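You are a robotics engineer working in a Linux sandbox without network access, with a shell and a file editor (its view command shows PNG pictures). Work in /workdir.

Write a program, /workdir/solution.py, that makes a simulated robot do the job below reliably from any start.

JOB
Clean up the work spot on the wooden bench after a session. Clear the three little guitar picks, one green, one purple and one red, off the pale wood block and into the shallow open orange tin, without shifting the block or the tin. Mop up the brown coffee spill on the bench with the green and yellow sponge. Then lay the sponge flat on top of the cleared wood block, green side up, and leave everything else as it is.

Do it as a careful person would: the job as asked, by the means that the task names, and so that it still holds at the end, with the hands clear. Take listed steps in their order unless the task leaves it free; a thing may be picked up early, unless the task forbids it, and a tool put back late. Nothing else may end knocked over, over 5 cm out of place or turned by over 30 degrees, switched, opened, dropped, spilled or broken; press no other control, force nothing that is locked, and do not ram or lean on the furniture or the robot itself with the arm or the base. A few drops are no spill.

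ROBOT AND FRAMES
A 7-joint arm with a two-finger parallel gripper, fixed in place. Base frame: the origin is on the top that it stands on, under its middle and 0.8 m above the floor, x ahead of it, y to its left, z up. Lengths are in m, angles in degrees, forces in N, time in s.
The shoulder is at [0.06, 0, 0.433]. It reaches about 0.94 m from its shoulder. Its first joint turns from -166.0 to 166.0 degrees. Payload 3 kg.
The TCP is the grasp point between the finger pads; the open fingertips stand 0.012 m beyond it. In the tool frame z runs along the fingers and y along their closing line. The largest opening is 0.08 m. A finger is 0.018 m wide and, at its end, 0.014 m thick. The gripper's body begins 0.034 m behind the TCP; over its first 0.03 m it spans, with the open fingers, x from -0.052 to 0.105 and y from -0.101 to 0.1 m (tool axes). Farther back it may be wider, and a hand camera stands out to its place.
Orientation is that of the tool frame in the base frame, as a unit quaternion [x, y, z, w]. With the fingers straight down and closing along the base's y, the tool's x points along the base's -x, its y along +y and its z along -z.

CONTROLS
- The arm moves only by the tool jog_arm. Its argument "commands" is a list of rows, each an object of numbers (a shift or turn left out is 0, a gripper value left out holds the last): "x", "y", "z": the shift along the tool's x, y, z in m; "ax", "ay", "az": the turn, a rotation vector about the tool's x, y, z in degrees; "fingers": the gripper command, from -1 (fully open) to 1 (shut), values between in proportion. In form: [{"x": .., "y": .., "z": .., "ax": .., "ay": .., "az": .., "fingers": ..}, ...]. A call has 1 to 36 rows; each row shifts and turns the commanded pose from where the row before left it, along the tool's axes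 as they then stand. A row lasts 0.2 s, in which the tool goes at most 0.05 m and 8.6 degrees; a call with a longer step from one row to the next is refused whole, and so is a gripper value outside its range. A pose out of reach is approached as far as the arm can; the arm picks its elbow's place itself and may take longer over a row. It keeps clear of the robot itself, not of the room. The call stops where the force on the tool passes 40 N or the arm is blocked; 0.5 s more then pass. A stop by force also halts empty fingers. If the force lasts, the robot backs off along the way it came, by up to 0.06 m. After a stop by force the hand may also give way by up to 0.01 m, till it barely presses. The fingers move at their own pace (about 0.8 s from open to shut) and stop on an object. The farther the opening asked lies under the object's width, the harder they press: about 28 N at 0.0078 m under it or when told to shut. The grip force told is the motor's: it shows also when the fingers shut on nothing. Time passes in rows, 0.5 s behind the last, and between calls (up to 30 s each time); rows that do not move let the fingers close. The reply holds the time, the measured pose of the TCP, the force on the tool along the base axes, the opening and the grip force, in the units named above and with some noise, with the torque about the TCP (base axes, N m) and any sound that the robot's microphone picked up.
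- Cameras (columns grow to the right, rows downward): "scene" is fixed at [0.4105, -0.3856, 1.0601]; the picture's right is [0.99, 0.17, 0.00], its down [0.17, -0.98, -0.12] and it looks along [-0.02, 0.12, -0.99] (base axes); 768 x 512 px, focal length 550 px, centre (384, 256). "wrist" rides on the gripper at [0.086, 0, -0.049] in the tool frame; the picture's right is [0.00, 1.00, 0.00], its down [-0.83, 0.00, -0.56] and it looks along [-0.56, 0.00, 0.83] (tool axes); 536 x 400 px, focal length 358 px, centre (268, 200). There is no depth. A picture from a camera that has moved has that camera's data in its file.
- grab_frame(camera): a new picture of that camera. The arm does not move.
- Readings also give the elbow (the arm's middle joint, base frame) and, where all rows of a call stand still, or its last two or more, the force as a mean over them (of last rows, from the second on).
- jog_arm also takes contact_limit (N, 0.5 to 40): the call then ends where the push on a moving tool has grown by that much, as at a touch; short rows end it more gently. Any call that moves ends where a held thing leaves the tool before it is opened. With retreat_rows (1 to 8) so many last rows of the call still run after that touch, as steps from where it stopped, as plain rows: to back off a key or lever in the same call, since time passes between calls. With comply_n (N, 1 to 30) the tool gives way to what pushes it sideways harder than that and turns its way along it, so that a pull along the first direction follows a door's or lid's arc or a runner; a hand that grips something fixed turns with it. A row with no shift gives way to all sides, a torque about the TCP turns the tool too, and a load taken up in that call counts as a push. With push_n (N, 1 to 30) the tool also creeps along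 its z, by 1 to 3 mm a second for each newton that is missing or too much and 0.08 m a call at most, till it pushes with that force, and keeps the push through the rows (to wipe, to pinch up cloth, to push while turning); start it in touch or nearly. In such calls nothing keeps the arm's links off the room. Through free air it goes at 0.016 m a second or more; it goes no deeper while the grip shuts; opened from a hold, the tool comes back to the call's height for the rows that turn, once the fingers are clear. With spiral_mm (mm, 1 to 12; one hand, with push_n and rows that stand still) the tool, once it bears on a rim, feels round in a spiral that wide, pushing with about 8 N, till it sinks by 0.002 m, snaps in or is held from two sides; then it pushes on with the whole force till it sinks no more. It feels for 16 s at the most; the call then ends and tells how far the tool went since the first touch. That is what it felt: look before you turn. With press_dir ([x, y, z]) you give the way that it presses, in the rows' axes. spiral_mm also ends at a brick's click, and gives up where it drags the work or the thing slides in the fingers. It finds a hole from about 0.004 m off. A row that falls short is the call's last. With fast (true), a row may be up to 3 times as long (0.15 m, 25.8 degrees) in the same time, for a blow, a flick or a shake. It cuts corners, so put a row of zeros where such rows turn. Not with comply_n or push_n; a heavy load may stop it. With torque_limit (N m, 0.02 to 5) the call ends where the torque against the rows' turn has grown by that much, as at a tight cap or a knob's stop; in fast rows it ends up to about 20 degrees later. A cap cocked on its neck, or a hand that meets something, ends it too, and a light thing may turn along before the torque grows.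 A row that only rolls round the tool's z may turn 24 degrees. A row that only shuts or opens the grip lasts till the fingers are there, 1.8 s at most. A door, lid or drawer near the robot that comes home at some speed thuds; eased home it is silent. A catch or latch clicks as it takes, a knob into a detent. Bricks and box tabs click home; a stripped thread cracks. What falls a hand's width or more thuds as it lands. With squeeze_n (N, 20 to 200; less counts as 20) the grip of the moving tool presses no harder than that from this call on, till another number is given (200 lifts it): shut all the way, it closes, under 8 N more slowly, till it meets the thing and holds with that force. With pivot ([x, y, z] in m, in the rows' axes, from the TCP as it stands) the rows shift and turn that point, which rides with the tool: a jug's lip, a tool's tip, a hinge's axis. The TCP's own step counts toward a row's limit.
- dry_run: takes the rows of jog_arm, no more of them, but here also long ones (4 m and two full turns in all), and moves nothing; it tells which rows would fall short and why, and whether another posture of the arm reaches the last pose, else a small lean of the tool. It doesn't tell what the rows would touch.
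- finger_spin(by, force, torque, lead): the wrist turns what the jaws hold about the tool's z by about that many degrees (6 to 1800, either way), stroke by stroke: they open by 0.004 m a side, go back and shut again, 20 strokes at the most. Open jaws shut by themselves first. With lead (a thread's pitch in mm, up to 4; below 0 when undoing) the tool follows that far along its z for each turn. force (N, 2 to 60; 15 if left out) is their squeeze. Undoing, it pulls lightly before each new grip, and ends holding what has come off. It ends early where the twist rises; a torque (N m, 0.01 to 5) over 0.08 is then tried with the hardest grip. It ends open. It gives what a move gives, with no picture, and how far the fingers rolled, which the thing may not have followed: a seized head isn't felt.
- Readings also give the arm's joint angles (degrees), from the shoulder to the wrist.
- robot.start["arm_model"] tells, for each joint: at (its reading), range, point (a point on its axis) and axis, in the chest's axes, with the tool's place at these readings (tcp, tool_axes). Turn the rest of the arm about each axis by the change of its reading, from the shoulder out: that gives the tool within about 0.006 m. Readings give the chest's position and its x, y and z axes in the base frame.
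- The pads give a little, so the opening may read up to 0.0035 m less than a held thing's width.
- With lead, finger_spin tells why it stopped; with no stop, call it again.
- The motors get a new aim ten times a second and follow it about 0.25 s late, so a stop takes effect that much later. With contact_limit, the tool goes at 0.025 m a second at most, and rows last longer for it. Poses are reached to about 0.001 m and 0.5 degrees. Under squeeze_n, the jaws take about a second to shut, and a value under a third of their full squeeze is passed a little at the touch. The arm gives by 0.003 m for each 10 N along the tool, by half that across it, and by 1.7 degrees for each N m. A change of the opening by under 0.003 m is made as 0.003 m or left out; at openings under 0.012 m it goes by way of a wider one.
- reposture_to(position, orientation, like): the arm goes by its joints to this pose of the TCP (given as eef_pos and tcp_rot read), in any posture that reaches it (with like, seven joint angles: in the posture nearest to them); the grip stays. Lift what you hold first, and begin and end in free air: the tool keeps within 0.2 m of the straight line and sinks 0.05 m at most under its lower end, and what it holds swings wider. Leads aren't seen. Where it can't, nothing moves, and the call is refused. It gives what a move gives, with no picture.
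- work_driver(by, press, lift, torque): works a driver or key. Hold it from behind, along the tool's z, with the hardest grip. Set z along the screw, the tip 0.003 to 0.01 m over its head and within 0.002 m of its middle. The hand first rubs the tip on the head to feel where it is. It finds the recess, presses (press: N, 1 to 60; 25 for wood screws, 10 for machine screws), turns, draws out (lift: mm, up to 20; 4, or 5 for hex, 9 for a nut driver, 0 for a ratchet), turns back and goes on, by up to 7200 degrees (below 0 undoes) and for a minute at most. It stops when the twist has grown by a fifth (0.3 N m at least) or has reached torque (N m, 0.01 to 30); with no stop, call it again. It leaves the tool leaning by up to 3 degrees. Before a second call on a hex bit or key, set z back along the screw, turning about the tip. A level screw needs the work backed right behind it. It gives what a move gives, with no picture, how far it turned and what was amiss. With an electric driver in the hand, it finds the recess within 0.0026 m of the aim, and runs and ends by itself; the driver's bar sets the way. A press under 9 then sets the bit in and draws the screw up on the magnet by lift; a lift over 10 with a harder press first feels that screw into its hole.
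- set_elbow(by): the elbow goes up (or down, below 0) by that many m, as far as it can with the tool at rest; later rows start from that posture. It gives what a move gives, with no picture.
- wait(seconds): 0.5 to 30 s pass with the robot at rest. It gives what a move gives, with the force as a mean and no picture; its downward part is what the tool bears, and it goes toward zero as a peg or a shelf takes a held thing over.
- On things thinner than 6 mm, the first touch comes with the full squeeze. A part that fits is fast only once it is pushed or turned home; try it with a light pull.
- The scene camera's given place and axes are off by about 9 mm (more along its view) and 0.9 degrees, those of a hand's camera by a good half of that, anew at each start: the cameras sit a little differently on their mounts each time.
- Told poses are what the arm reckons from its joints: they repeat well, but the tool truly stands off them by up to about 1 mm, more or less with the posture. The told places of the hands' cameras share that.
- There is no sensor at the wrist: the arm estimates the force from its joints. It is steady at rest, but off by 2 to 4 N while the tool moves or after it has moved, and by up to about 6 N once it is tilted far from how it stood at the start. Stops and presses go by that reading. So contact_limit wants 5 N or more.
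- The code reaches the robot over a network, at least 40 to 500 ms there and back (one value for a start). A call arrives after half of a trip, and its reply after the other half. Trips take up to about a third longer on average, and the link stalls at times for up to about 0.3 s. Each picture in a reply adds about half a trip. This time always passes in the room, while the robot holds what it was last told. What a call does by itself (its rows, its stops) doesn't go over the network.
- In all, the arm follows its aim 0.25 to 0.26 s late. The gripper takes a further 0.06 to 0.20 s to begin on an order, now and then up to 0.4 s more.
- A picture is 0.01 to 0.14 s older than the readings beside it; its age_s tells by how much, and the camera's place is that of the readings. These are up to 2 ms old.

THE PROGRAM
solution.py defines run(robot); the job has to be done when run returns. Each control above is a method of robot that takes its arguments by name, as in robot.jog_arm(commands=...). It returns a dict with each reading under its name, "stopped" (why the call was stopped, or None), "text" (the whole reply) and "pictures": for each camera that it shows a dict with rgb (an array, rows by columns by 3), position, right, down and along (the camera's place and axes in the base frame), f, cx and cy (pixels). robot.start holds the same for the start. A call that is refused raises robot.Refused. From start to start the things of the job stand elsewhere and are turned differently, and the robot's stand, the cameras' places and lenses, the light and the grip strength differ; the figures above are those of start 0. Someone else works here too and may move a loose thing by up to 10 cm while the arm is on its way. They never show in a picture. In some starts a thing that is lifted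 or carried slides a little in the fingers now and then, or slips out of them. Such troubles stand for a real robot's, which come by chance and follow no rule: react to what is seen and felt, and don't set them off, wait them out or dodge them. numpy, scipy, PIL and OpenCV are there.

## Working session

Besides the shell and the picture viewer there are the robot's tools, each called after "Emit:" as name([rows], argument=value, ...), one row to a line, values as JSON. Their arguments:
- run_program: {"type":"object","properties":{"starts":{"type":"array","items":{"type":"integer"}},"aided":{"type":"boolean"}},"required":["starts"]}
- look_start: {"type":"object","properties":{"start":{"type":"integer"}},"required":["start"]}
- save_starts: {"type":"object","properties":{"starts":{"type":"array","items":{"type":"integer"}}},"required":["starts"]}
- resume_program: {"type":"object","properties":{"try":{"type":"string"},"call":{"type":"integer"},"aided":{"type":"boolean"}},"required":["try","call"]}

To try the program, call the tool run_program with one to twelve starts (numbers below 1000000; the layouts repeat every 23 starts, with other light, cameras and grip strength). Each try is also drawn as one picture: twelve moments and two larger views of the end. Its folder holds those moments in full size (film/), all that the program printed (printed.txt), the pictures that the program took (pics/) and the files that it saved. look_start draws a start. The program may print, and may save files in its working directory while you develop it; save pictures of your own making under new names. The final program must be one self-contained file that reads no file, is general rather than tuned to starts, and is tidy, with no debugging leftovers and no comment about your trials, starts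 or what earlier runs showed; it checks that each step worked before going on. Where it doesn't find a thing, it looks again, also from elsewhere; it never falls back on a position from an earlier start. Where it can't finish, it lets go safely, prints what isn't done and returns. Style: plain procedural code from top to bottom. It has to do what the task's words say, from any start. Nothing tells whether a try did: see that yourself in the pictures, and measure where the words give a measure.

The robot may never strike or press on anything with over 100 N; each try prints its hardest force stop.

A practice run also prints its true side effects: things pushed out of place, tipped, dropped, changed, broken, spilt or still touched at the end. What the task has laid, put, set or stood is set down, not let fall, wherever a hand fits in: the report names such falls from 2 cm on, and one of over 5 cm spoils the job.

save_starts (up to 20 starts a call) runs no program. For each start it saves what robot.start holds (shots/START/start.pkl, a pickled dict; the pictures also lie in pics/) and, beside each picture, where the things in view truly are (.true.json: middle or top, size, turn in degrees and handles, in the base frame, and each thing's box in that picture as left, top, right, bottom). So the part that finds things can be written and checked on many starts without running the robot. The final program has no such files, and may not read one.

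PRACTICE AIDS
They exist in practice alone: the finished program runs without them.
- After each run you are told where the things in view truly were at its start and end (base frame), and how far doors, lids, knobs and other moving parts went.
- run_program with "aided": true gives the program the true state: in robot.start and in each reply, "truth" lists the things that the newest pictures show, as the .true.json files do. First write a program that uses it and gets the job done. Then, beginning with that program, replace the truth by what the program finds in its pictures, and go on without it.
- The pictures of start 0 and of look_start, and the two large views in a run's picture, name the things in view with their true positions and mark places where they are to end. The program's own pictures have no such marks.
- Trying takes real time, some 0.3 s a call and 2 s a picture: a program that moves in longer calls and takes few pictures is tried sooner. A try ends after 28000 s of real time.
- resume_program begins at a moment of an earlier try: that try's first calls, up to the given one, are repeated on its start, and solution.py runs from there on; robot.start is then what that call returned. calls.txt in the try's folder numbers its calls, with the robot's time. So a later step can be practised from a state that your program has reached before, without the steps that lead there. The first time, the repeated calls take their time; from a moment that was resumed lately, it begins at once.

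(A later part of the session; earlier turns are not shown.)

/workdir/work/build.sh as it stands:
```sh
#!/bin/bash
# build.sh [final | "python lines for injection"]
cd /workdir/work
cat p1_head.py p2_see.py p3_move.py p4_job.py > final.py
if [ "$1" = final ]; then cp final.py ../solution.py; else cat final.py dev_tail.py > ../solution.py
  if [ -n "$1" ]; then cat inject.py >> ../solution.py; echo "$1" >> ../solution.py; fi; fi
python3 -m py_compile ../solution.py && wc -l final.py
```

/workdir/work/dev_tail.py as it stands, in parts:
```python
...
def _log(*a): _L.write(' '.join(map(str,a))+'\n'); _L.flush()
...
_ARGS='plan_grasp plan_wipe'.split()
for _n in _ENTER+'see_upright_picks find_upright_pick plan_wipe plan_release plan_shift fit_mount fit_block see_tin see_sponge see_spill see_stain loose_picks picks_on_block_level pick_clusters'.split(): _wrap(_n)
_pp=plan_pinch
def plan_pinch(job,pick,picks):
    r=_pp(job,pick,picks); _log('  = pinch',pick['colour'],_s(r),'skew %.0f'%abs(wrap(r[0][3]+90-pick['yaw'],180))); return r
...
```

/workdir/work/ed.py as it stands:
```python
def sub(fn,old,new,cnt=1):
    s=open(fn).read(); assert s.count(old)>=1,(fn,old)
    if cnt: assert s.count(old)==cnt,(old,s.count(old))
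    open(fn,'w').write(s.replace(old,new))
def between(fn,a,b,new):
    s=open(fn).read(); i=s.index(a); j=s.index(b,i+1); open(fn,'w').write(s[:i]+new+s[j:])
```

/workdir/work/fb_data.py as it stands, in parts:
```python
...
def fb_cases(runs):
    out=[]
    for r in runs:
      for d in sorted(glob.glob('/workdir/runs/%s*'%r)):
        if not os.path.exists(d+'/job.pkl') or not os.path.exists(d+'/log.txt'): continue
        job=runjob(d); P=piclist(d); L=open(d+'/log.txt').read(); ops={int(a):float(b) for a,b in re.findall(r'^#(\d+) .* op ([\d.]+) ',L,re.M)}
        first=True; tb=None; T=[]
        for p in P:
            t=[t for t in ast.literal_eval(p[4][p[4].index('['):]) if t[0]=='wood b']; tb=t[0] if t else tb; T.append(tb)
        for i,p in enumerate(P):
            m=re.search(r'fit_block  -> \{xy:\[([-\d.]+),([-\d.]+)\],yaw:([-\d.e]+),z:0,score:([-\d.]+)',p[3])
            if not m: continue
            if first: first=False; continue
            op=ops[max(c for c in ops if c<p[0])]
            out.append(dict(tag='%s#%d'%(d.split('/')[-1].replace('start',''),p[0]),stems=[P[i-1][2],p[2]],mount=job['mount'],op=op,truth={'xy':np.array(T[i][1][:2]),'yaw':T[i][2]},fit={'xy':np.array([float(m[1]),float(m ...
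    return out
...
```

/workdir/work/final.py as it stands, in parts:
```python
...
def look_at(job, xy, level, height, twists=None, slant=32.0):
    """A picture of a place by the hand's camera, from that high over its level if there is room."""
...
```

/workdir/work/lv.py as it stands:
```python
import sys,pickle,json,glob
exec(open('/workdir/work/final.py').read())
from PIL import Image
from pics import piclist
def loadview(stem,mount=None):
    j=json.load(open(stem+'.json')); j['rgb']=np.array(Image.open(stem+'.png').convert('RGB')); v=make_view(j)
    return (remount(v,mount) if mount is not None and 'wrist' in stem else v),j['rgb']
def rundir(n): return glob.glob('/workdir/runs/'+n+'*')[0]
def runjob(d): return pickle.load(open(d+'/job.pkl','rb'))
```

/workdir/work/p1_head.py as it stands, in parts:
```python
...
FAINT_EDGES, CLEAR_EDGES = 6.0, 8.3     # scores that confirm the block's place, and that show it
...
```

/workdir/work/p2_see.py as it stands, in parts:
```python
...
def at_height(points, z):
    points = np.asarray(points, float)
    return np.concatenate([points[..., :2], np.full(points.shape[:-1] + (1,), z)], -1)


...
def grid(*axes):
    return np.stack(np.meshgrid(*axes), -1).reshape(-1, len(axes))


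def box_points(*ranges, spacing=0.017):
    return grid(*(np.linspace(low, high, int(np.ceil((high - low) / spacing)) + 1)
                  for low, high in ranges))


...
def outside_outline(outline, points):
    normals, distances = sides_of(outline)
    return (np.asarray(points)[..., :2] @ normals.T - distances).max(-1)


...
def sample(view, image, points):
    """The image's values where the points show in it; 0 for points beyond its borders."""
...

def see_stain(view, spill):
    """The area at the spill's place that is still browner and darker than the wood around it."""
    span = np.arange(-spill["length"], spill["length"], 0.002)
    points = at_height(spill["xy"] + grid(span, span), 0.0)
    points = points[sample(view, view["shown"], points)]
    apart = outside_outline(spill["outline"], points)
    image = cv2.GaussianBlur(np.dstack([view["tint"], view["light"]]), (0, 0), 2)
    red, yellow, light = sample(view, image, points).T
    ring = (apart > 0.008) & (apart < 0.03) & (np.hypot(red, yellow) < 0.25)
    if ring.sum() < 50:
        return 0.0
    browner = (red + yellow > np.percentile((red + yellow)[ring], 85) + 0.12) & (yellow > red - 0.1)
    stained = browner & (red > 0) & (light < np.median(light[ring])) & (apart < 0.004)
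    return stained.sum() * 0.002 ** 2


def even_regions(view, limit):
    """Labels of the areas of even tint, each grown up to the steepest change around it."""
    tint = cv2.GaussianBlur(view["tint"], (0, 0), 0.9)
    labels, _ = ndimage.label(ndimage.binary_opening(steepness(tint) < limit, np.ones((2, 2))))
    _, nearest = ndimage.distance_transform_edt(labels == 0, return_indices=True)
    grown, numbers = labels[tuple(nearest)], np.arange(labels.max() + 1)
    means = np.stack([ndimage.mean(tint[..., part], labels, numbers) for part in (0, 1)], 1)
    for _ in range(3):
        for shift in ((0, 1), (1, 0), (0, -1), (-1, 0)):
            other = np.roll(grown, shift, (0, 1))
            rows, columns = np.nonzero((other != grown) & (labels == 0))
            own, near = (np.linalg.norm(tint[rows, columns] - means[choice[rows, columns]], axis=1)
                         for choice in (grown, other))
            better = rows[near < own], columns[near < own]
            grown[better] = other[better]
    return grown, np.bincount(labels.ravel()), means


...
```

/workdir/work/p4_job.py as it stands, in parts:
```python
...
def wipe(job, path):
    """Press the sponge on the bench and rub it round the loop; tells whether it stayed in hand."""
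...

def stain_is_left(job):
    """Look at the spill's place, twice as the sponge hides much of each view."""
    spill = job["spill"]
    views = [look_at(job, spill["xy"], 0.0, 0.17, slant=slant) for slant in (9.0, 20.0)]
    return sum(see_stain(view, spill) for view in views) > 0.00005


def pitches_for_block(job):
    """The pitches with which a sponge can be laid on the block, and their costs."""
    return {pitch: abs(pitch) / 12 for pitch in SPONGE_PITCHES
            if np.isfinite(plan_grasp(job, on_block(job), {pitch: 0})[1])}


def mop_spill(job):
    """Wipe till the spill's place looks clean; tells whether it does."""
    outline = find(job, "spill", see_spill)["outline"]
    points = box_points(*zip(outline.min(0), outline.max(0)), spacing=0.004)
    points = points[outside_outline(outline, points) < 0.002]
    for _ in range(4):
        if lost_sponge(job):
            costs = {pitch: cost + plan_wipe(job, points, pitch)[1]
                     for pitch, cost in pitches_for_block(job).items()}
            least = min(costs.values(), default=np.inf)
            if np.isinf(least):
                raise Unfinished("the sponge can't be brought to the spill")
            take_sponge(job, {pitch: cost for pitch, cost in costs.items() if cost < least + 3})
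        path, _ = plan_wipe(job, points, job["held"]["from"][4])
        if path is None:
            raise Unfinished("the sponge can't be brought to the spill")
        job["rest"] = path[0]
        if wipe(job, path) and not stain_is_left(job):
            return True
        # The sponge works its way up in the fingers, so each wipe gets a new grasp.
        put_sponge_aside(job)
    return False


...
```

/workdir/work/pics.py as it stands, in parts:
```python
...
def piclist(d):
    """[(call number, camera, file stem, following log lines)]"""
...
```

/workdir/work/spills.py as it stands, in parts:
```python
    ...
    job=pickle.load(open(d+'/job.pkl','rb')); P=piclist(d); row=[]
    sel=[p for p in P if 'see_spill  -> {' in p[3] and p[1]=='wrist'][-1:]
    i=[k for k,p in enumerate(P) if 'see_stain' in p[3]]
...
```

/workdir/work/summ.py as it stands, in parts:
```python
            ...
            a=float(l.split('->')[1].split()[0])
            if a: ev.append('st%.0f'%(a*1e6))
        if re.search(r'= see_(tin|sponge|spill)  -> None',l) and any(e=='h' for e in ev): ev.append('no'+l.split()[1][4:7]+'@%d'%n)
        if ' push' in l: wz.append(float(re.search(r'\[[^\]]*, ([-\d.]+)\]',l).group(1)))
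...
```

```bash
cd /workdir/work; python3 - <<'E'
from ed import *
between('p2_see.py','def see_stain','def even_regions','''def see_clean(view, spill, places):
    """For each place in the spill: whether it shows as no browner than the wood around it."""
    span = np.arange(-spill["length"], spill["length"], 0.002)
    ring, points = at_height(spill["xy"] + grid(span, span), 0.0), at_height(places, 0.0)
    apart = outside_outline(spill["outline"], ring)
    ring = ring[sample(view, view["shown"], ring) & (apart > 0.008) & (apart < 0.03)]
    image = cv2.GaussianBlur(np.dstack([view["tint"], view["light"]]), (0, 0), 2)
    wood = sample(view, image, ring)
    wood = wood[np.linalg.norm(wood[:, :2], axis=1) < 0.25]
    if len(wood) < 50:
        return np.zeros(len(places), bool)
    red, yellow, light = sample(view, image, points).T
    browner = (red + yellow > np.percentile(wood[:, :2].sum(1), 85) + 0.12) & (yellow > red - 0.1)
    stained = browner & (red > 0) & (light < np.median(wood[:, 2]))
    return sample(view, view["shown"], points) & ~stained


''')
between('p4_job.py','def stain_is_left','def pitches_for_block','''def spill_is_gone(job, points):
    """Look till its points have shown clean: the sponge hides many, and shadows look brown too."""
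    spill, clean = job["spill"], np.zeros(len(points), bool)
    for twists, slant in ((None, 9.0), (None, 20.0), ([280], 14.0), ([190], 14.0), ([100], 14.0)):
        clean |= see_clean(look_at(job, spill["xy"], 0.0, 0.17, twists, slant), spill, points)
        if clean.mean() > 0.99:
            return True
    return False


''')
sub('p4_job.py','if wipe(job, path) and not stain_is_left(job):','if wipe(job, path) and spill_is_gone(job, points):')
sub('dev_tail.py','see_spill see_stain loose','see_spill loose')
sub('dev_tail.py','_pp=plan_pinch\n','''_sc=see_clean
def see_clean(v,s,p):
    r=_sc(v,s,p); _log('  = see_stain  -> 0 clean %.2f shown %.2f'%(r.mean(),sample(v,v['shown'],at_height(p,0.)).mean())); return r
_pp=plan_pinch
''')
sub('summ.py',"            if a: ev.append('st%.0f'%(a*1e6))","            if a: ev.append('st%.0f'%(a*1e6))\n            if 'clean' in l: ev.append('c'+l.split()[-3][1:]+'/'+l.split()[-1][1:])")
E
./build.sh; cat spills.py | head -20; cat > t_cl.py <<'E'
exec(open('lv.py').read())
import os
res=[]
for d in [d for r in('021','022','032','033') for d in sorted(glob.glob('/workdir/runs/%s*'%r)) if os.path.exists(d+'/job.pkl')]:
    job=runjob(d); P=piclist(d); sp=job['spill']
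    k=[i for i,p in enumerate(P) if 'see_stain' in p[3]]
    if not k or sp is None: continue
    o=sp['outline']; pts=box_points(*zip(o.min(0),o.max(0)),spacing=.004); pts=pts[outside_outline(o,pts)<.002]
    def V(p,top):
        v,_=loadview(p[2],job['mount']); v['shown'][top:]=False; return v
    c=[see_clean(V(p,122),sp,pts) for p in P[k[0]-1:k[0]+1]]
    pre=[p for p in P[:k[0]] if 'see_spill  -> {' in p[3] and p[1]=='wrist'][-1]
    res.append((d[14:].replace('start',''),c[0].mean(),c[1].mean(),(c[0]|c[1]).mean(),see_clean(V(pre,308),sp,pts).mean()))
print(len(res),'need more views:',[(r[0],round(r[3],2)) for r in res if r[3]<=.99]); print('first suffices',sum(r[1]>.99 for r in res)); print('before wiping, clean share:',np.round(np.percentile([r[4] for r in res],(0,50,90,100)),2))
E
python3 t_cl.py
```

```text
1655 final.py
import sys,pickle,json,glob
exec(open('final.py').read())
from PIL import Image
def loadview(stem,mount):
    j=json.load(open(stem+'.json')); j['rgb']=np.array(Image.open(stem+'.png').convert('RGB')); return remount(make_view(j),mount),j['rgb']
from pics import piclist
tiles=[]
for d in sorted(sum((glob.glob('../runs/%s*'%a) for a in sys.argv[1:]),[])):
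    job=pickle.load(open(d+'/job.pkl','rb')); P=piclist(d); row=[]
    sel=[p for p in P if 'see_spill  -> {' in p[3] and p[1]=='wrist'][-1:]
    i=[k for k,p in enumerate(P) if 'see_stain' in p[3]]
    if not i: continue
    sel+=[P[i[-1]-1],P[i[-1]]]
    for p in sel:
        v,rgb=loadview(p[2],job['mount']); im=top_down(v,rgb,{'xy':job['spill']['xy'],'yaw':0},0,.07,.001)
        im=np.uint8(np.clip(im*130/np.median(im[im>0]),0,255))[...,::-1].copy(); row.append(im)
    cv2.putText(row[0],d[8:].replace('start',''),(2,12),0,.45,(0,255,255)); tiles.append(np.hstack(row+[row[0][:,:6]*0]))
while len(tiles)%3: tiles.append(tiles[0]*0)
cv2.imwrite('o.png',np.vstack([np.hstack(tiles[i:i+3]) for i in range(0,len(tiles),3)]))
44 need more views: [('021_103', np.float64(0.97)), ('021_105', np.float64(0.9)), ('021_106', np.float64(0.89)), ('021_36', np.float64(0.89)), ('021_60', np.float64(0.88)), ('022_111', np.float64(0.91)), ('022_113', np.float64(0.89)), ('022_116', np.float64(0.89)), ('032_1071', np.float64(0.91)), ('032_1101', np.float64(0.88)), ('032_1115', np.float64(0.96)), ('032_112', np.float64(0.82)), ('033_1056', np.float64(0.85)), ('033_1124', np.float64(0.88)), ('033_1131', np.float64(0.84)), ('033_1133', np.float64(0.91))]
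first suffices 0
before wiping, clean share: [0.03 0.14 0.34 0.82]
```

```bash
cd /workdir/work; cat >> t_cl.py <<'E'
for r in sorted(res,key=lambda r:-r[4])[:7]:
    d=rundir(r[0].replace('_','_start')); job=runjob(d); P=piclist(d); sp=job['spill']; k=[i for i,p in enumerate(P) if 'see_stain' in p[3]]
    pre=[p for p in P[:k[0]] if 'see_spill  -> {' in p[3] and p[1]=='wrist'][-1]; v=V(pre,308); o=sp['outline']; pts=box_points(*zip(o.min(0),o.max(0)),spacing=.004); pts=at_height(pts[outside_outline(o,pts)<-.008],0.)
    print(r[0],'%.2f'%r[4],'tint',np.round(np.median(sample(v,v['tint'],pts),0),2),'light %.2f'%np.median(sample(v,v['light'],pts)),'wood light %.2f'%np.median(v['light']))
E
python3 t_cl.py | tail -7
```

```text
022_117 0.82 tint [0.46 0.2 ] light 2.83 wood light 4.05
022_107 0.66 tint [0.51 0.31] light 2.75 wood light 4.08
021_100 0.46 tint [0.59 0.55] light 2.61 wood light 3.91
032_1107 0.40 tint [0.42 0.32] light 2.71 wood light 3.86
033_1129 0.36 tint [0.53 0.52] light 2.54 wood light 3.91
032_1040 0.31 tint [0.49 0.37] light 2.49 wood light 3.73
032_1004 0.27 tint [0.48 0.48] light 2.66 wood light 3.93
```

```bash
cd /workdir/work; python3 - <<'E'
from ed import *
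between('p2_see.py','    red, yellow, light = sample(view, image, points).T\n    browner','def even_regions','''    red, yellow, light = sample(view, image, points).T
    browner = red + yellow > np.percentile(wood[:, :2].sum(1), 85) + 0.12
    return sample(view, view["shown"], points) & ~(browner & (light < np.median(wood[:, 2])))


''')
E
./build.sh "DROPS=dict(pick=0,sponge=0); _fool('lay_sponge','block',1)"; python3 t_cl.py | cut -c1-600 | sed 's/np.float64//g' | head -5;  awk 'length>100{print FILENAME": "FNR}' p[1-4]_*.py
```

```text
1654 final.py
44 need more views: [('021_103', (0.97)), ('021_105', (0.9)), ('021_106', (0.89)), ('021_36', (0.89)), ('021_60', (0.88)), ('022_111', (0.91)), ('022_113', (0.89)), ('022_116', (0.89)), ('032_1071', (0.91)), ('032_1101', (0.88)), ('032_1115', (0.96)), ('032_112', (0.82)), ('033_1056', (0.85)), ('033_1124', (0.88)), ('033_1131', (0.84)), ('033_1133', (0.91))]
first suffices 0
before wiping, clean share: [0.03 0.11 0.17 0.19]
033_1056 0.19 tint [0.51 0.66] light 2.87 wood light 4.02
033_1133 0.18 tint [0.48 0.66] light 3.04 wood light 4.15
```

Emit:
run_program(starts=[1139,1137,1081,1047,1131,106], aided=true)

```text
start 1139: the program ran to its end; ended at 305 s after 240 calls; force stops 0; side effects: none; picture: runs/034_start1139/film.png
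truly, at the start (base frame, m): guitar pick middle [0.217, -0.374, 0.046], turned 43.0 degrees; orange pick tin middle [0.399, -0.45, 0.01], turned 128.0 degrees; guitar pick middle [0.177, -0.358, 0.046], turned 135.0 degrees; guitar pick middle [0.135, -0.334, 0.046], turned -52.0 degrees; sponge middle [0.244, -0.127, 0.016]; wood block middle [0.175, -0.359, 0.023], turned 135.0 degrees; metronome tempo weight middle [-0.111, -0.249, 0.14], slid to 0.04 (shut 0.0, open 0.075); backup drive copy key middle [-0.033, -0.436, 0.053], slid to -0.0 (shut 0.0, open 0.002); backup drive erase key middle [-0.083, -0.387, 0.053], slid to -0.0 (shut 0.0, open 0.002); metronome middle [-0.138, -0.276, 0.11], turned 135.0 degrees; backup drive middle [-0.099, -0.453, 0.025], turned 135.0 degrees; egg shaker middle [0.027, -0.239, 0.02], turned 165.0 degrees; metronome pendulum middle [-0.115, -0.253, 0.047], turned to -0.0 degrees (shut -32.0, open 32.0); metronome release switch middle [-0.093, -0.231, 0.036], turned to -7.0 degrees (shut -7.0, open 7.0); metronome winding key middle [-0.203, -0.238, 0.04], turned to 0.0 degrees (shut 0.0, open 360.0); mug middle [0.042, -0.679, 0.048], turned 175.0 degrees
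truly, at the end (base frame, m): guitar pick middle [0.4, -0.459, 0.006], turned 46.0 degrees; orange pick tin middle [0.399, -0.45, 0.01], turned 128.0 degrees; guitar pick middle [0.387, -0.442, 0.005], turned 60.0 degrees; guitar pick middle [0.421, -0.436, 0.005], turned -30.0 degrees; sponge middle [0.177, -0.361, 0.061]; wood block middle [0.176, -0.361, 0.023], turned 135.0 degrees; egg shaker middle [0.027, -0.239, 0.02], turned 165.0 degrees; metronome tempo weight middle [-0.111, -0.249, 0.14], slid to 0.04 (shut 0.0, open 0.075); metronome release switch middle [-0.093, -0.231, 0.036], turned to -7.0 degrees (shut -7.0, open 7.0); metronome pendulum middle [-0.115, -0.253, 0.047], turned to -0.0 degrees (shut -32.0, open 32.0); rechargeable cell middle [0.321, -0.548, 0.006], turned 135.0 degrees; backup drive middle [-0.099, -0.453, 0.025], turned 135.0 degrees; metronome middle [-0.138, -0.276, 0.11], turned 135.0 degrees; rechargeable cell middle [0.347, -0.574, 0.006], turned 135.0 degrees; mug middle [0.042, -0.679, 0.048], turned 175.0 degrees; rechargeable cell middle [0.372, -0.599, 0.006], turned 135.0 degrees
truly, parts that move: metronome tempo weight slides from 0 (shut) to 75 (open) mm: 40 at the start, 40 to 40 on the way, 40 at the end; backup drive copy key slides from 0 (shut) to 2 (open) mm: -0 at the start, -0 to -0 on the way, -0 at the end; backup drive erase key slides from 0 (shut) to 2 (open) mm: -0 at the start, -0 to -0 on the way, -0 at the end; metronome pendulum turns from -32 (shut) to 32 (open) degrees: -0 at the start, -0 to -0 on the way, -0 at the end; metronome release switch turns from -7 (shut) to 7 (open) degrees: -7 at the start, -7 to -7 on the way, -7 at the end; metronome winding key turns from 0 (shut) to 360 (open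) degrees: 0 at the start, 0 to 0 on the way, 0 at the end; cell charger refresh key slides from 0 (shut) to 2 (open) mm: -0 at the start, -0 to -0 on the way, -0 at the end; cell tester test key slides from 0 (shut) to 2 (open) mm: -0 at the start, -0 to -0 on the way, -0 at the end
All done.
t 305.1 cpu 37

start 1137: the program ran to its end; ended at 365 s after 278 calls; force stops 0; side effects: none; picture: runs/034_start1137/film.png
truly, at the start (base frame, m): guitar pick middle [0.375, 0.12, 0.046], turned -135.0 degrees; orange pick tin middle [0.402, 0.304, 0.01], turned -50.0 degrees; guitar pick middle [0.34, 0.085, 0.046], turned -135.0 degrees; guitar pick middle [0.314, 0.08, 0.046], turned 167.0 degrees; sponge middle [0.222, 0.197, 0.016]; wood block middle [0.341, 0.084, 0.023], turned -135.0 degrees; backup drive middle [0.453, -0.099, 0.025], turned -135.0 degrees; mug middle [0.679, 0.043, 0.048], turned -95.0 degrees; rechargeable cell middle [0.53, 0.23, 0.006], turned -135.0 degrees; backup drive cord middle [0.552, -0.258, 0.034]; rechargeable cell middle [0.555, 0.255, 0.006], turned -135.0 degrees; rechargeable cell middle [0.581, 0.28, 0.006], turned -135.0 degrees; cell charger refresh key middle [0.747, 0.229, 0.033], slid to -0.0 (shut 0.0, open 0.002); egg shaker middle [0.221, -0.065, 0.02], turned -105.0 degrees; rechargeable cell middle [0.606, 0.306, 0.006], turned -135.0 degrees
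truly, at the end (base frame, m): guitar pick middle [0.403, 0.31, 0.005], turned -119.0 degrees; orange pick tin middle [0.402, 0.304, 0.01], turned -50.0 degrees; guitar pick middle [0.386, 0.29, 0.005], turned 106.0 degrees; guitar pick middle [0.41, 0.298, 0.006], turned -163.0 degrees; sponge middle [0.342, 0.086, 0.061]; wood block middle [0.34, 0.084, 0.023], turned -135.0 degrees; backup drive erase key middle [0.387, -0.083, 0.053], slid to -0.0 (shut 0.0, open 0.002); backup drive middle [0.453, -0.099, 0.025], turned -135.0 degrees; rechargeable cell middle [0.53, 0.23, 0.006], turned -135.0 degrees; rechargeable cell middle [0.555, 0.255, 0.006], turned -135.0 degrees; metronome middle [0.258, -0.229, 0.11], turned -135.0 degrees; mug middle [0.679, 0.043, 0.048], turned -95.0 degrees; rechargeable cell middle [0.581, 0.28, 0.006], turned -135.0 degrees; rechargeable cell middle [0.606, 0.306, 0.006], turned -135.0 degrees; backup drive cord middle [0.552, -0.258, 0.034]; cell charger refresh key middle [0.747, 0.229, 0.033], slid to -0.0 (shut 0.0, open 0.002)
truly, parts that move: cell charger refresh key slides from 0 (shut) to 2 (open) mm: -0 at the start, -0 to -0 on the way, -0 at the end; cell tester test key slides from 0 (shut) to 2 (open) mm: -0 at the start, -0 to -0 on the way, -0 at the end; backup drive copy key slides from 0 (shut) to 2 (open) mm: -0 at the start, -0 to -0 on the way, -0 at the end; backup drive erase key slides from 0 (shut) to 2 (open) mm: -0 at the start, -0 to -0 on the way, -0 at the end; metronome pendulum turns from -32 (shut) to 32 (open) degrees: -0 at the start, -0 to -0 on the way, -0 at the end; metronome release switch turns from -7 (shut) to 7 (open) degrees: -7 at the start, -7 to -7 on the way, -7 at the end
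All done.
t 364.7 cpu 37

start 1081: the program ran to its end; ended at 443 s after 273 calls; force stops 0; side effects: none; picture: runs/034_start1081/film.png
truly, at the start (base frame, m): guitar pick middle [0.433, -0.195, 0.046], turned -140.0 degrees; orange pick tin middle [0.309, -0.17, 0.01], turned 140.0 degrees; guitar pick middle [0.463, -0.244, 0.046], turned -45.0 degrees; guitar pick middle [0.499, -0.279, 0.046], turned -45.0 degrees; sponge middle [0.66, -0.528, 0.016]; wood block middle [0.465, -0.242, 0.023], turned -45.0 degrees; backup drive copy key middle [0.599, -0.129, 0.053], slid to -0.0 (shut 0.0, open 0.002); mug middle [0.523, 0.113, 0.048], turned -5.0 degrees; backup drive erase key middle [0.648, -0.179, 0.053], slid to -0.0 (shut 0.0, open 0.002); backup drive middle [0.665, -0.113, 0.025], turned -45.0 degrees; rechargeable cell middle [0.319, -0.053, 0.006], turned -45.0 degrees; rechargeable cell middle [0.293, -0.028, 0.006], turned -45.0 degrees; rechargeable cell middle [0.268, -0.002, 0.006], turned -45.0 degrees; cell charger refresh key middle [0.337, 0.181, 0.033], slid to -0.0 (shut 0.0, open 0.002); rechargeable cell middle [0.242, 0.023, 0.006], turned -45.0 degrees; cell tester test key middle [0.204, 0.094, 0.031], slid to -0.0 (shut 0.0, open 0.002)
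truly, at the end (base frame, m): guitar pick middle [0.319, -0.173, 0.005], turned -109.0 degrees; orange pick tin middle [0.309, -0.17, 0.01], turned 140.0 degrees; guitar pick middle [0.296, -0.189, 0.005], turned -18.0 degrees; guitar pick middle [0.304, -0.159, 0.006], turned 27.0 degrees; sponge middle [0.467, -0.243, 0.061]; wood block middle [0.466, -0.243, 0.023], turned -45.0 degrees; backup drive copy key middle [0.599, -0.129, 0.053], slid to -0.0 (shut 0.0, open 0.002); backup drive erase key middle [0.648, -0.179, 0.053], slid to -0.0 (shut 0.0, open 0.002); egg shaker middle [0.613, -0.362, 0.02], turned -15.0 degrees; rechargeable cell middle [0.319, -0.053, 0.006], turned -45.0 degrees; backup drive middle [0.665, -0.113, 0.025], turned -45.0 degrees; rechargeable cell middle [0.293, -0.028, 0.006], turned -45.0 degrees; metronome tempo weight middle [0.751, -0.352, 0.14], slid to 0.04 (shut 0.0, open 0.075); rechargeable cell middle [0.268, -0.002, 0.006], turned -45.0 degrees; metronome release switch middle [0.733, -0.37, 0.036], turned to -7.0 degrees (shut -7.0, open 7.0); metronome pendulum middle [0.755, -0.348, 0.047], turned to -0.0 degrees (shut -32.0, open 32.0)
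truly, parts that move: backup drive copy key slides from 0 (shut) to 2 (open) mm: -0 at the start, -0 to -0 on the way, -0 at the end; backup drive erase key slides from 0 (shut) to 2 (open) mm: -0 at the start, -0 to -0 on the way, -0 at the end; cell charger refresh key slides from 0 (shut) to 2 (open) mm: -0 at the start, -0 to -0 on the way, -0 at the end; cell tester test key slides from 0 (shut) to 2 (open) mm: -0 at the start, -0 to -0 on the way, -0 at the end; metronome tempo weight slides from 0 (shut) to 75 (open) mm: 40 at the start, 40 to 40 on the way, 40 at the end; metronome release switch turns from -7 (shut) to 7 (open) degrees: -7 at the start, -7 to -7 on the way, -7 at the end; metronome pendulum turns from -32 (shut) to 32 (open) degrees: -0 at the start, -0 to -0 on the way, -0 at the end; metronome winding key turns from 0 (shut) to 360 (open) degrees: 0 at the start, 0 to 0 on the way, 0 at the end
All done.
t 442.9 cpu 37

start 1047: the program ran to its end; ended at 283 s after 184 calls; force stops 0; side effects: none; picture: runs/034_start1047/film.png
truly, at the start (base frame, m): guitar pick middle [0.217, -0.374, 0.046], turned 43.0 degrees; orange pick tin middle [0.399, -0.45, 0.01], turned 128.0 degrees; guitar pick middle [0.177, -0.358, 0.046], turned 135.0 degrees; guitar pick middle [0.135, -0.334, 0.046], turned -52.0 degrees; sponge middle [0.244, -0.127, 0.016]; wood block middle [0.175, -0.359, 0.023], turned 135.0 degrees; rechargeable cell middle [0.321, -0.548, 0.006], turned 135.0 degrees; rechargeable cell middle [0.347, -0.574, 0.006], turned 135.0 degrees
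truly, at the end (base frame, m): guitar pick middle [0.387, -0.444, 0.006], turned 61.0 degrees; orange pick tin middle [0.399, -0.45, 0.01], turned 128.0 degrees; guitar pick middle [0.39, -0.449, 0.005], turned -164.0 degrees; guitar pick middle [0.413, -0.441, 0.005], turned -30.0 degrees; sponge middle [0.175, -0.36, 0.061]; wood block middle [0.175, -0.359, 0.023], turned 135.0 degrees; egg shaker middle [0.027, -0.239, 0.02], turned 165.0 degrees; metronome tempo weight middle [-0.111, -0.249, 0.14], slid to 0.04 (shut 0.0, open 0.075); metronome release switch middle [-0.093, -0.231, 0.036], turned to -7.0 degrees (shut -7.0, open 7.0); metronome pendulum middle [-0.115, -0.253, 0.047], turned to -0.0 degrees (shut -32.0, open 32.0); rechargeable cell middle [0.321, -0.548, 0.006], turned 135.0 degrees; metronome middle [-0.138, -0.276, 0.11], turned 135.0 degrees; rechargeable cell middle [0.347, -0.574, 0.006], turned 135.0 degrees; rechargeable cell middle [0.372, -0.599, 0.006], turned 135.0 degrees; rechargeable cell middle [0.398, -0.625, 0.006], turned 135.0 degrees
truly, parts that move: metronome tempo weight slides from 0 (shut) to 75 (open) mm: 40 at the start, 40 to 40 on the way, 40 at the end; metronome release switch turns from -7 (shut) to 7 (open) degrees: -7 at the start, -7 to -7 on the way, -7 at the end; metronome pendulum turns from -32 (shut) to 32 (open) degrees: -0 at the start, -0 to -0 on the way, -0 at the end; cell tester test key slides from 0 (shut) to 2 (open) mm: -0 at the start, -0 to -0 on the way, -0 at the end; backup drive erase key slides from 0 (shut) to 2 (open) mm: -0 at the start, -0 to -0 on the way, -0 at the end
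All done.
t 283.1 cpu 28

start 1131: the program ran to its end; ended at 338 s after 216 calls; force stops 0; side effects: none; picture: runs/034_start1131/film.png
truly, at the start (base frame, m): guitar pick middle [0.463, 0.138, 0.046], turned 117.0 degrees; orange pick tin middle [0.21, 0.308, 0.01], turned 153.0 degrees; guitar pick middle [0.49, 0.128, 0.046], turned 0.0 degrees; guitar pick middle [0.427, 0.142, 0.046], turned -59.0 degrees; sponge middle [0.654, -0.057, 0.016]; wood block middle [0.49, 0.13, 0.023], turned 0.0 degrees; backup drive erase key middle [0.485, 0.332, 0.053], slid to -0.0 (shut 0.0, open 0.002); backup drive copy key middle [0.415, 0.332, 0.053], slid to -0.0 (shut 0.0, open 0.002); egg shaker middle [0.68, 0.15, 0.02], turned 30.0 degrees; metronome tempo weight middle [0.77, 0.255, 0.14], slid to 0.04 (shut 0.0, open 0.075); rechargeable cell middle [0.253, 0.161, 0.006], turned 0.0 degrees; rechargeable cell middle [0.217, 0.161, 0.006], turned 0.0 degrees; backup drive middle [0.45, 0.39, 0.025], turned 0.0 degrees; metronome release switch middle [0.77, 0.229, 0.036], turned to -7.0 degrees (shut -7.0, open 7.0); rechargeable cell middle [0.181, 0.161, 0.006], turned 0.0 degrees; metronome pendulum middle [0.77, 0.26, 0.047], turned to -0.0 degrees (shut -32.0, open 32.0)
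truly, at the end (base frame, m): guitar pick middle [0.199, 0.293, 0.005], turned 176.0 degrees; orange pick tin middle [0.21, 0.308, 0.01], turned 153.0 degrees; guitar pick middle [0.2, 0.318, 0.006], turned 41.0 degrees; guitar pick middle [0.223, 0.313, 0.005], turned -140.0 degrees; sponge middle [0.488, 0.129, 0.061]; wood block middle [0.49, 0.13, 0.023], turned 0.0 degrees; backup drive erase key middle [0.485, 0.332, 0.053], slid to -0.0 (shut 0.0, open 0.002); egg shaker middle [0.68, 0.15, 0.02], turned 30.0 degrees; rechargeable cell middle [0.253, 0.161, 0.006], turned 0.0 degrees; backup drive middle [0.45, 0.39, 0.025], turned 0.0 degrees; rechargeable cell middle [0.217, 0.161, 0.006], turned 0.0 degrees; metronome tempo weight middle [0.77, 0.255, 0.14], slid to 0.04 (shut 0.0, open 0.075); rechargeable cell middle [0.181, 0.161, 0.006], turned 0.0 degrees; metronome release switch middle [0.77, 0.229, 0.036], turned to -7.0 degrees (shut -7.0, open 7.0); metronome pendulum middle [0.77, 0.26, 0.047], turned to -0.0 degrees (shut -32.0, open 32.0); rechargeable cell middle [0.145, 0.161, 0.006], turned 0.0 degrees
truly, parts that move: backup drive erase key slides from 0 (shut) to 2 (open) mm: -0 at the start, -0 to -0 on the way, -0 at the end; backup drive copy key slides from 0 (shut) to 2 (open) mm: -0 at the start, -0 to -0 on the way, -0 at the end; metronome tempo weight slides from 0 (shut) to 75 (open) mm: 40 at the start, 40 to 40 on the way, 40 at the end; metronome release switch turns from -7 (shut) to 7 (open) degrees: -7 at the start, -7 to -7 on the way, -7 at the end; metronome pendulum turns from -32 (shut) to 32 (open) degrees: -0 at the start, -0 to -0 on the way, -0 at the end; cell charger refresh key slides from 0 (shut) to 2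 (open) mm: -0 at the start, -0 to -0 on the way, -0 at the end; cell tester test key slides from 0 (shut) to 2 (open) mm: -0 at the start, -0 to -0 on the way, -0 at the end; metronome winding key turns from 0 (shut) to 360 (open) degrees: 0 at the start, 0 to 0 on the way, 0 at the end
All done.
t 337.5 cpu 23

start 106: the program ran to its end; ended at 403 s after 279 calls; force stops 0; side effects: none; picture: runs/034_start106/film.png
truly, at the start (base frame, m): guitar pick middle [0.533, 0.145, 0.046], turned 171.0 degrees; orange pick tin middle [0.433, -0.013, 0.01], turned 35.0 degrees; guitar pick middle [0.502, 0.128, 0.046], turned 0.0 degrees; guitar pick middle [0.568, 0.123, 0.046], turned 64.0 degrees; sponge middle [0.803, 0.022, 0.016]; wood block middle [0.502, 0.13, 0.023], turned 0.0 degrees; egg shaker middle [0.692, 0.15, 0.02], turned 30.0 degrees
truly, at the end (base frame, m): guitar pick middle [0.424, -0.024, 0.005], turned 148.0 degrees; orange pick tin middle [0.433, -0.013, 0.01], turned 35.0 degrees; guitar pick middle [0.446, -0.015, 0.005], turned -32.0 degrees; guitar pick middle [0.421, 0.01, 0.005], turned 59.0 degrees; sponge middle [0.501, 0.129, 0.061]; wood block middle [0.502, 0.129, 0.023], turned 0.0 degrees; backup drive erase key middle [0.485, 0.332, 0.053], slid to -0.0 (shut 0.0, open 0.002); backup drive copy key middle [0.415, 0.332, 0.053], slid to -0.0 (shut 0.0, open 0.002); egg shaker middle [0.692, 0.15, 0.02], turned 30.0 degrees; backup drive middle [0.45, 0.39, 0.025], turned 0.0 degrees; rechargeable cell middle [0.229, 0.161, 0.006], turned 0.0 degrees; metronome tempo weight middle [0.782, 0.255, 0.14], slid to 0.04 (shut 0.0, open 0.075); rechargeable cell middle [0.193, 0.161, 0.006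], turned 0.0 degrees; metronome release switch middle [0.782, 0.229, 0.036], turned to -7.0 degrees (shut -7.0, open 7.0); metronome pendulum middle [0.782, 0.26, 0.047], turned to -0.0 degrees (shut -32.0, open 32.0); metronome middle [0.782, 0.293, 0.11], turned 0.0 degrees
truly, parts that move: metronome tempo weight slides from 0 (shut) to 75 (open) mm: 40 at the start, 40 to 40 on the way, 40 at the end; metronome release switch turns from -7 (shut) to 7 (open) degrees: -7 at the start, -7 to -7 on the way, -7 at the end; backup drive erase key slides from 0 (shut) to 2 (open) mm: -0 at the start, -0 to -0 on the way, -0 at the end; metronome pendulum turns from -32 (shut) to 32 (open) degrees: -0 at the start, -0 to -0 on the way, -0 at the end; backup drive copy key slides from 0 (shut) to 2 (open) mm: -0 at the start, -0 to -0 on the way, -0 at the end; metronome winding key turns from 0 (shut) to 360 (open) degrees: 0 at the start, 0 to 0 on the way, 0 at the end
All done.
t 403.2 cpu 34
```

```bash
cd /workdir/work; python3 summ.py 034 | cut -c1-330
mkdir -p old/v23; cp p*.py old/v23/
```

```text
034_start1047 (13.9) h P h P h P notin@126 G W c.84/.84 c.99/.99 !fool-block@153 B (9.3) (13.7) D | in tin:3 bl0 tin0 sp1 z0.061 wz0.020
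034_start106 (9.3) h P h P h P G shift@150 shift@151 W c.41/.41 c.86/.86 c.99/.99 !fool-block@184 B (4.3) (5.7) (5.7) D B (13.6) (12.6) G shift@268 D | in tin:3 bl1 tin0 sp1 z0.061 wz0.019
034_start1081 (12.4) h P slip@42 h P h P notin@94 h P notin@142 SHIFT G G W c.78/.78 c.84/.84 !fool-block@190 B (7.3) (7.3) (7.3) D B (12.6) (12.7) G D | in tin:3 bl1 tin0 sp1 z0.061 wz0.021
034_start1131 (13.3) h P h P h P notin@150 G W c.53/.53 c.99/.99 !fool-block@184 B (4.9) (12.2) D | in tin:3 bl0 tin0 sp2 z0.061 wz0.018
034_start1137 (11.1) h P h P notin@90 h P SHIFT G G W c.68/.68 c.67/.67 !fool-block@178 B (5.0) (4.7) (6.9) D B (9.0) (12.0) G D | in tin:3 bl1 tin0 sp3 z0.061 wz0.020
034_start1139 (12.4) h P h P h P notin@128 G W c.76/.76 c.97/.97 !fool-block@155 B (6.6) (6.2) (6.4) D B (11.8) (13.5) G D | in tin:3 bl2 tin0 sp1 z0.061 wz0.022
```

```bash
cd /workdir/work; ./build.sh final; awk 'length>100' ../solution.py | wc -l; grep -n "open(\|pickle\|truth\|TODO\|debug" ../solution.py; ls ../runs/034_start106 ../runs/034_start106/film; ls ../runs/034_start106/pics | head -6; python3 - <<'E'
import ast,re
s=open('/workdir/solution.py').read(); t=ast.parse(s)
names=[n.name for n in t.body if isinstance(n,(ast.FunctionDef,ast.ClassDef))]+[x.id for n in t.body if isinstance(n,ast.Assign) for tg in n.targets for x in ast.walk(tg) if isinstance(x,ast.Name)]
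print('unused:',[n for n in names if len(re.findall(r'\b%s\b'%n,s))<2]); print(len(names),'names')
E
```

```text
1654 final.py
0
../runs/034_start106:
calls.txt
film
film.png
job.pkl
log.txt
pics
printed.txt
solution.py

../runs/034_start106/film:
00_0s.png
01_23s.png
02_47s.png
03_71s.png
04_94s.png
05_119s.png
06_139s.png
07_173s.png
08_215s.png
09_275s.png
10_341s.png
11_403s.png
000_scene.json
000_scene.png
000_wrist.json
000_wrist.png
008_wrist.json
008_wrist.png
unused: []
175 names
```

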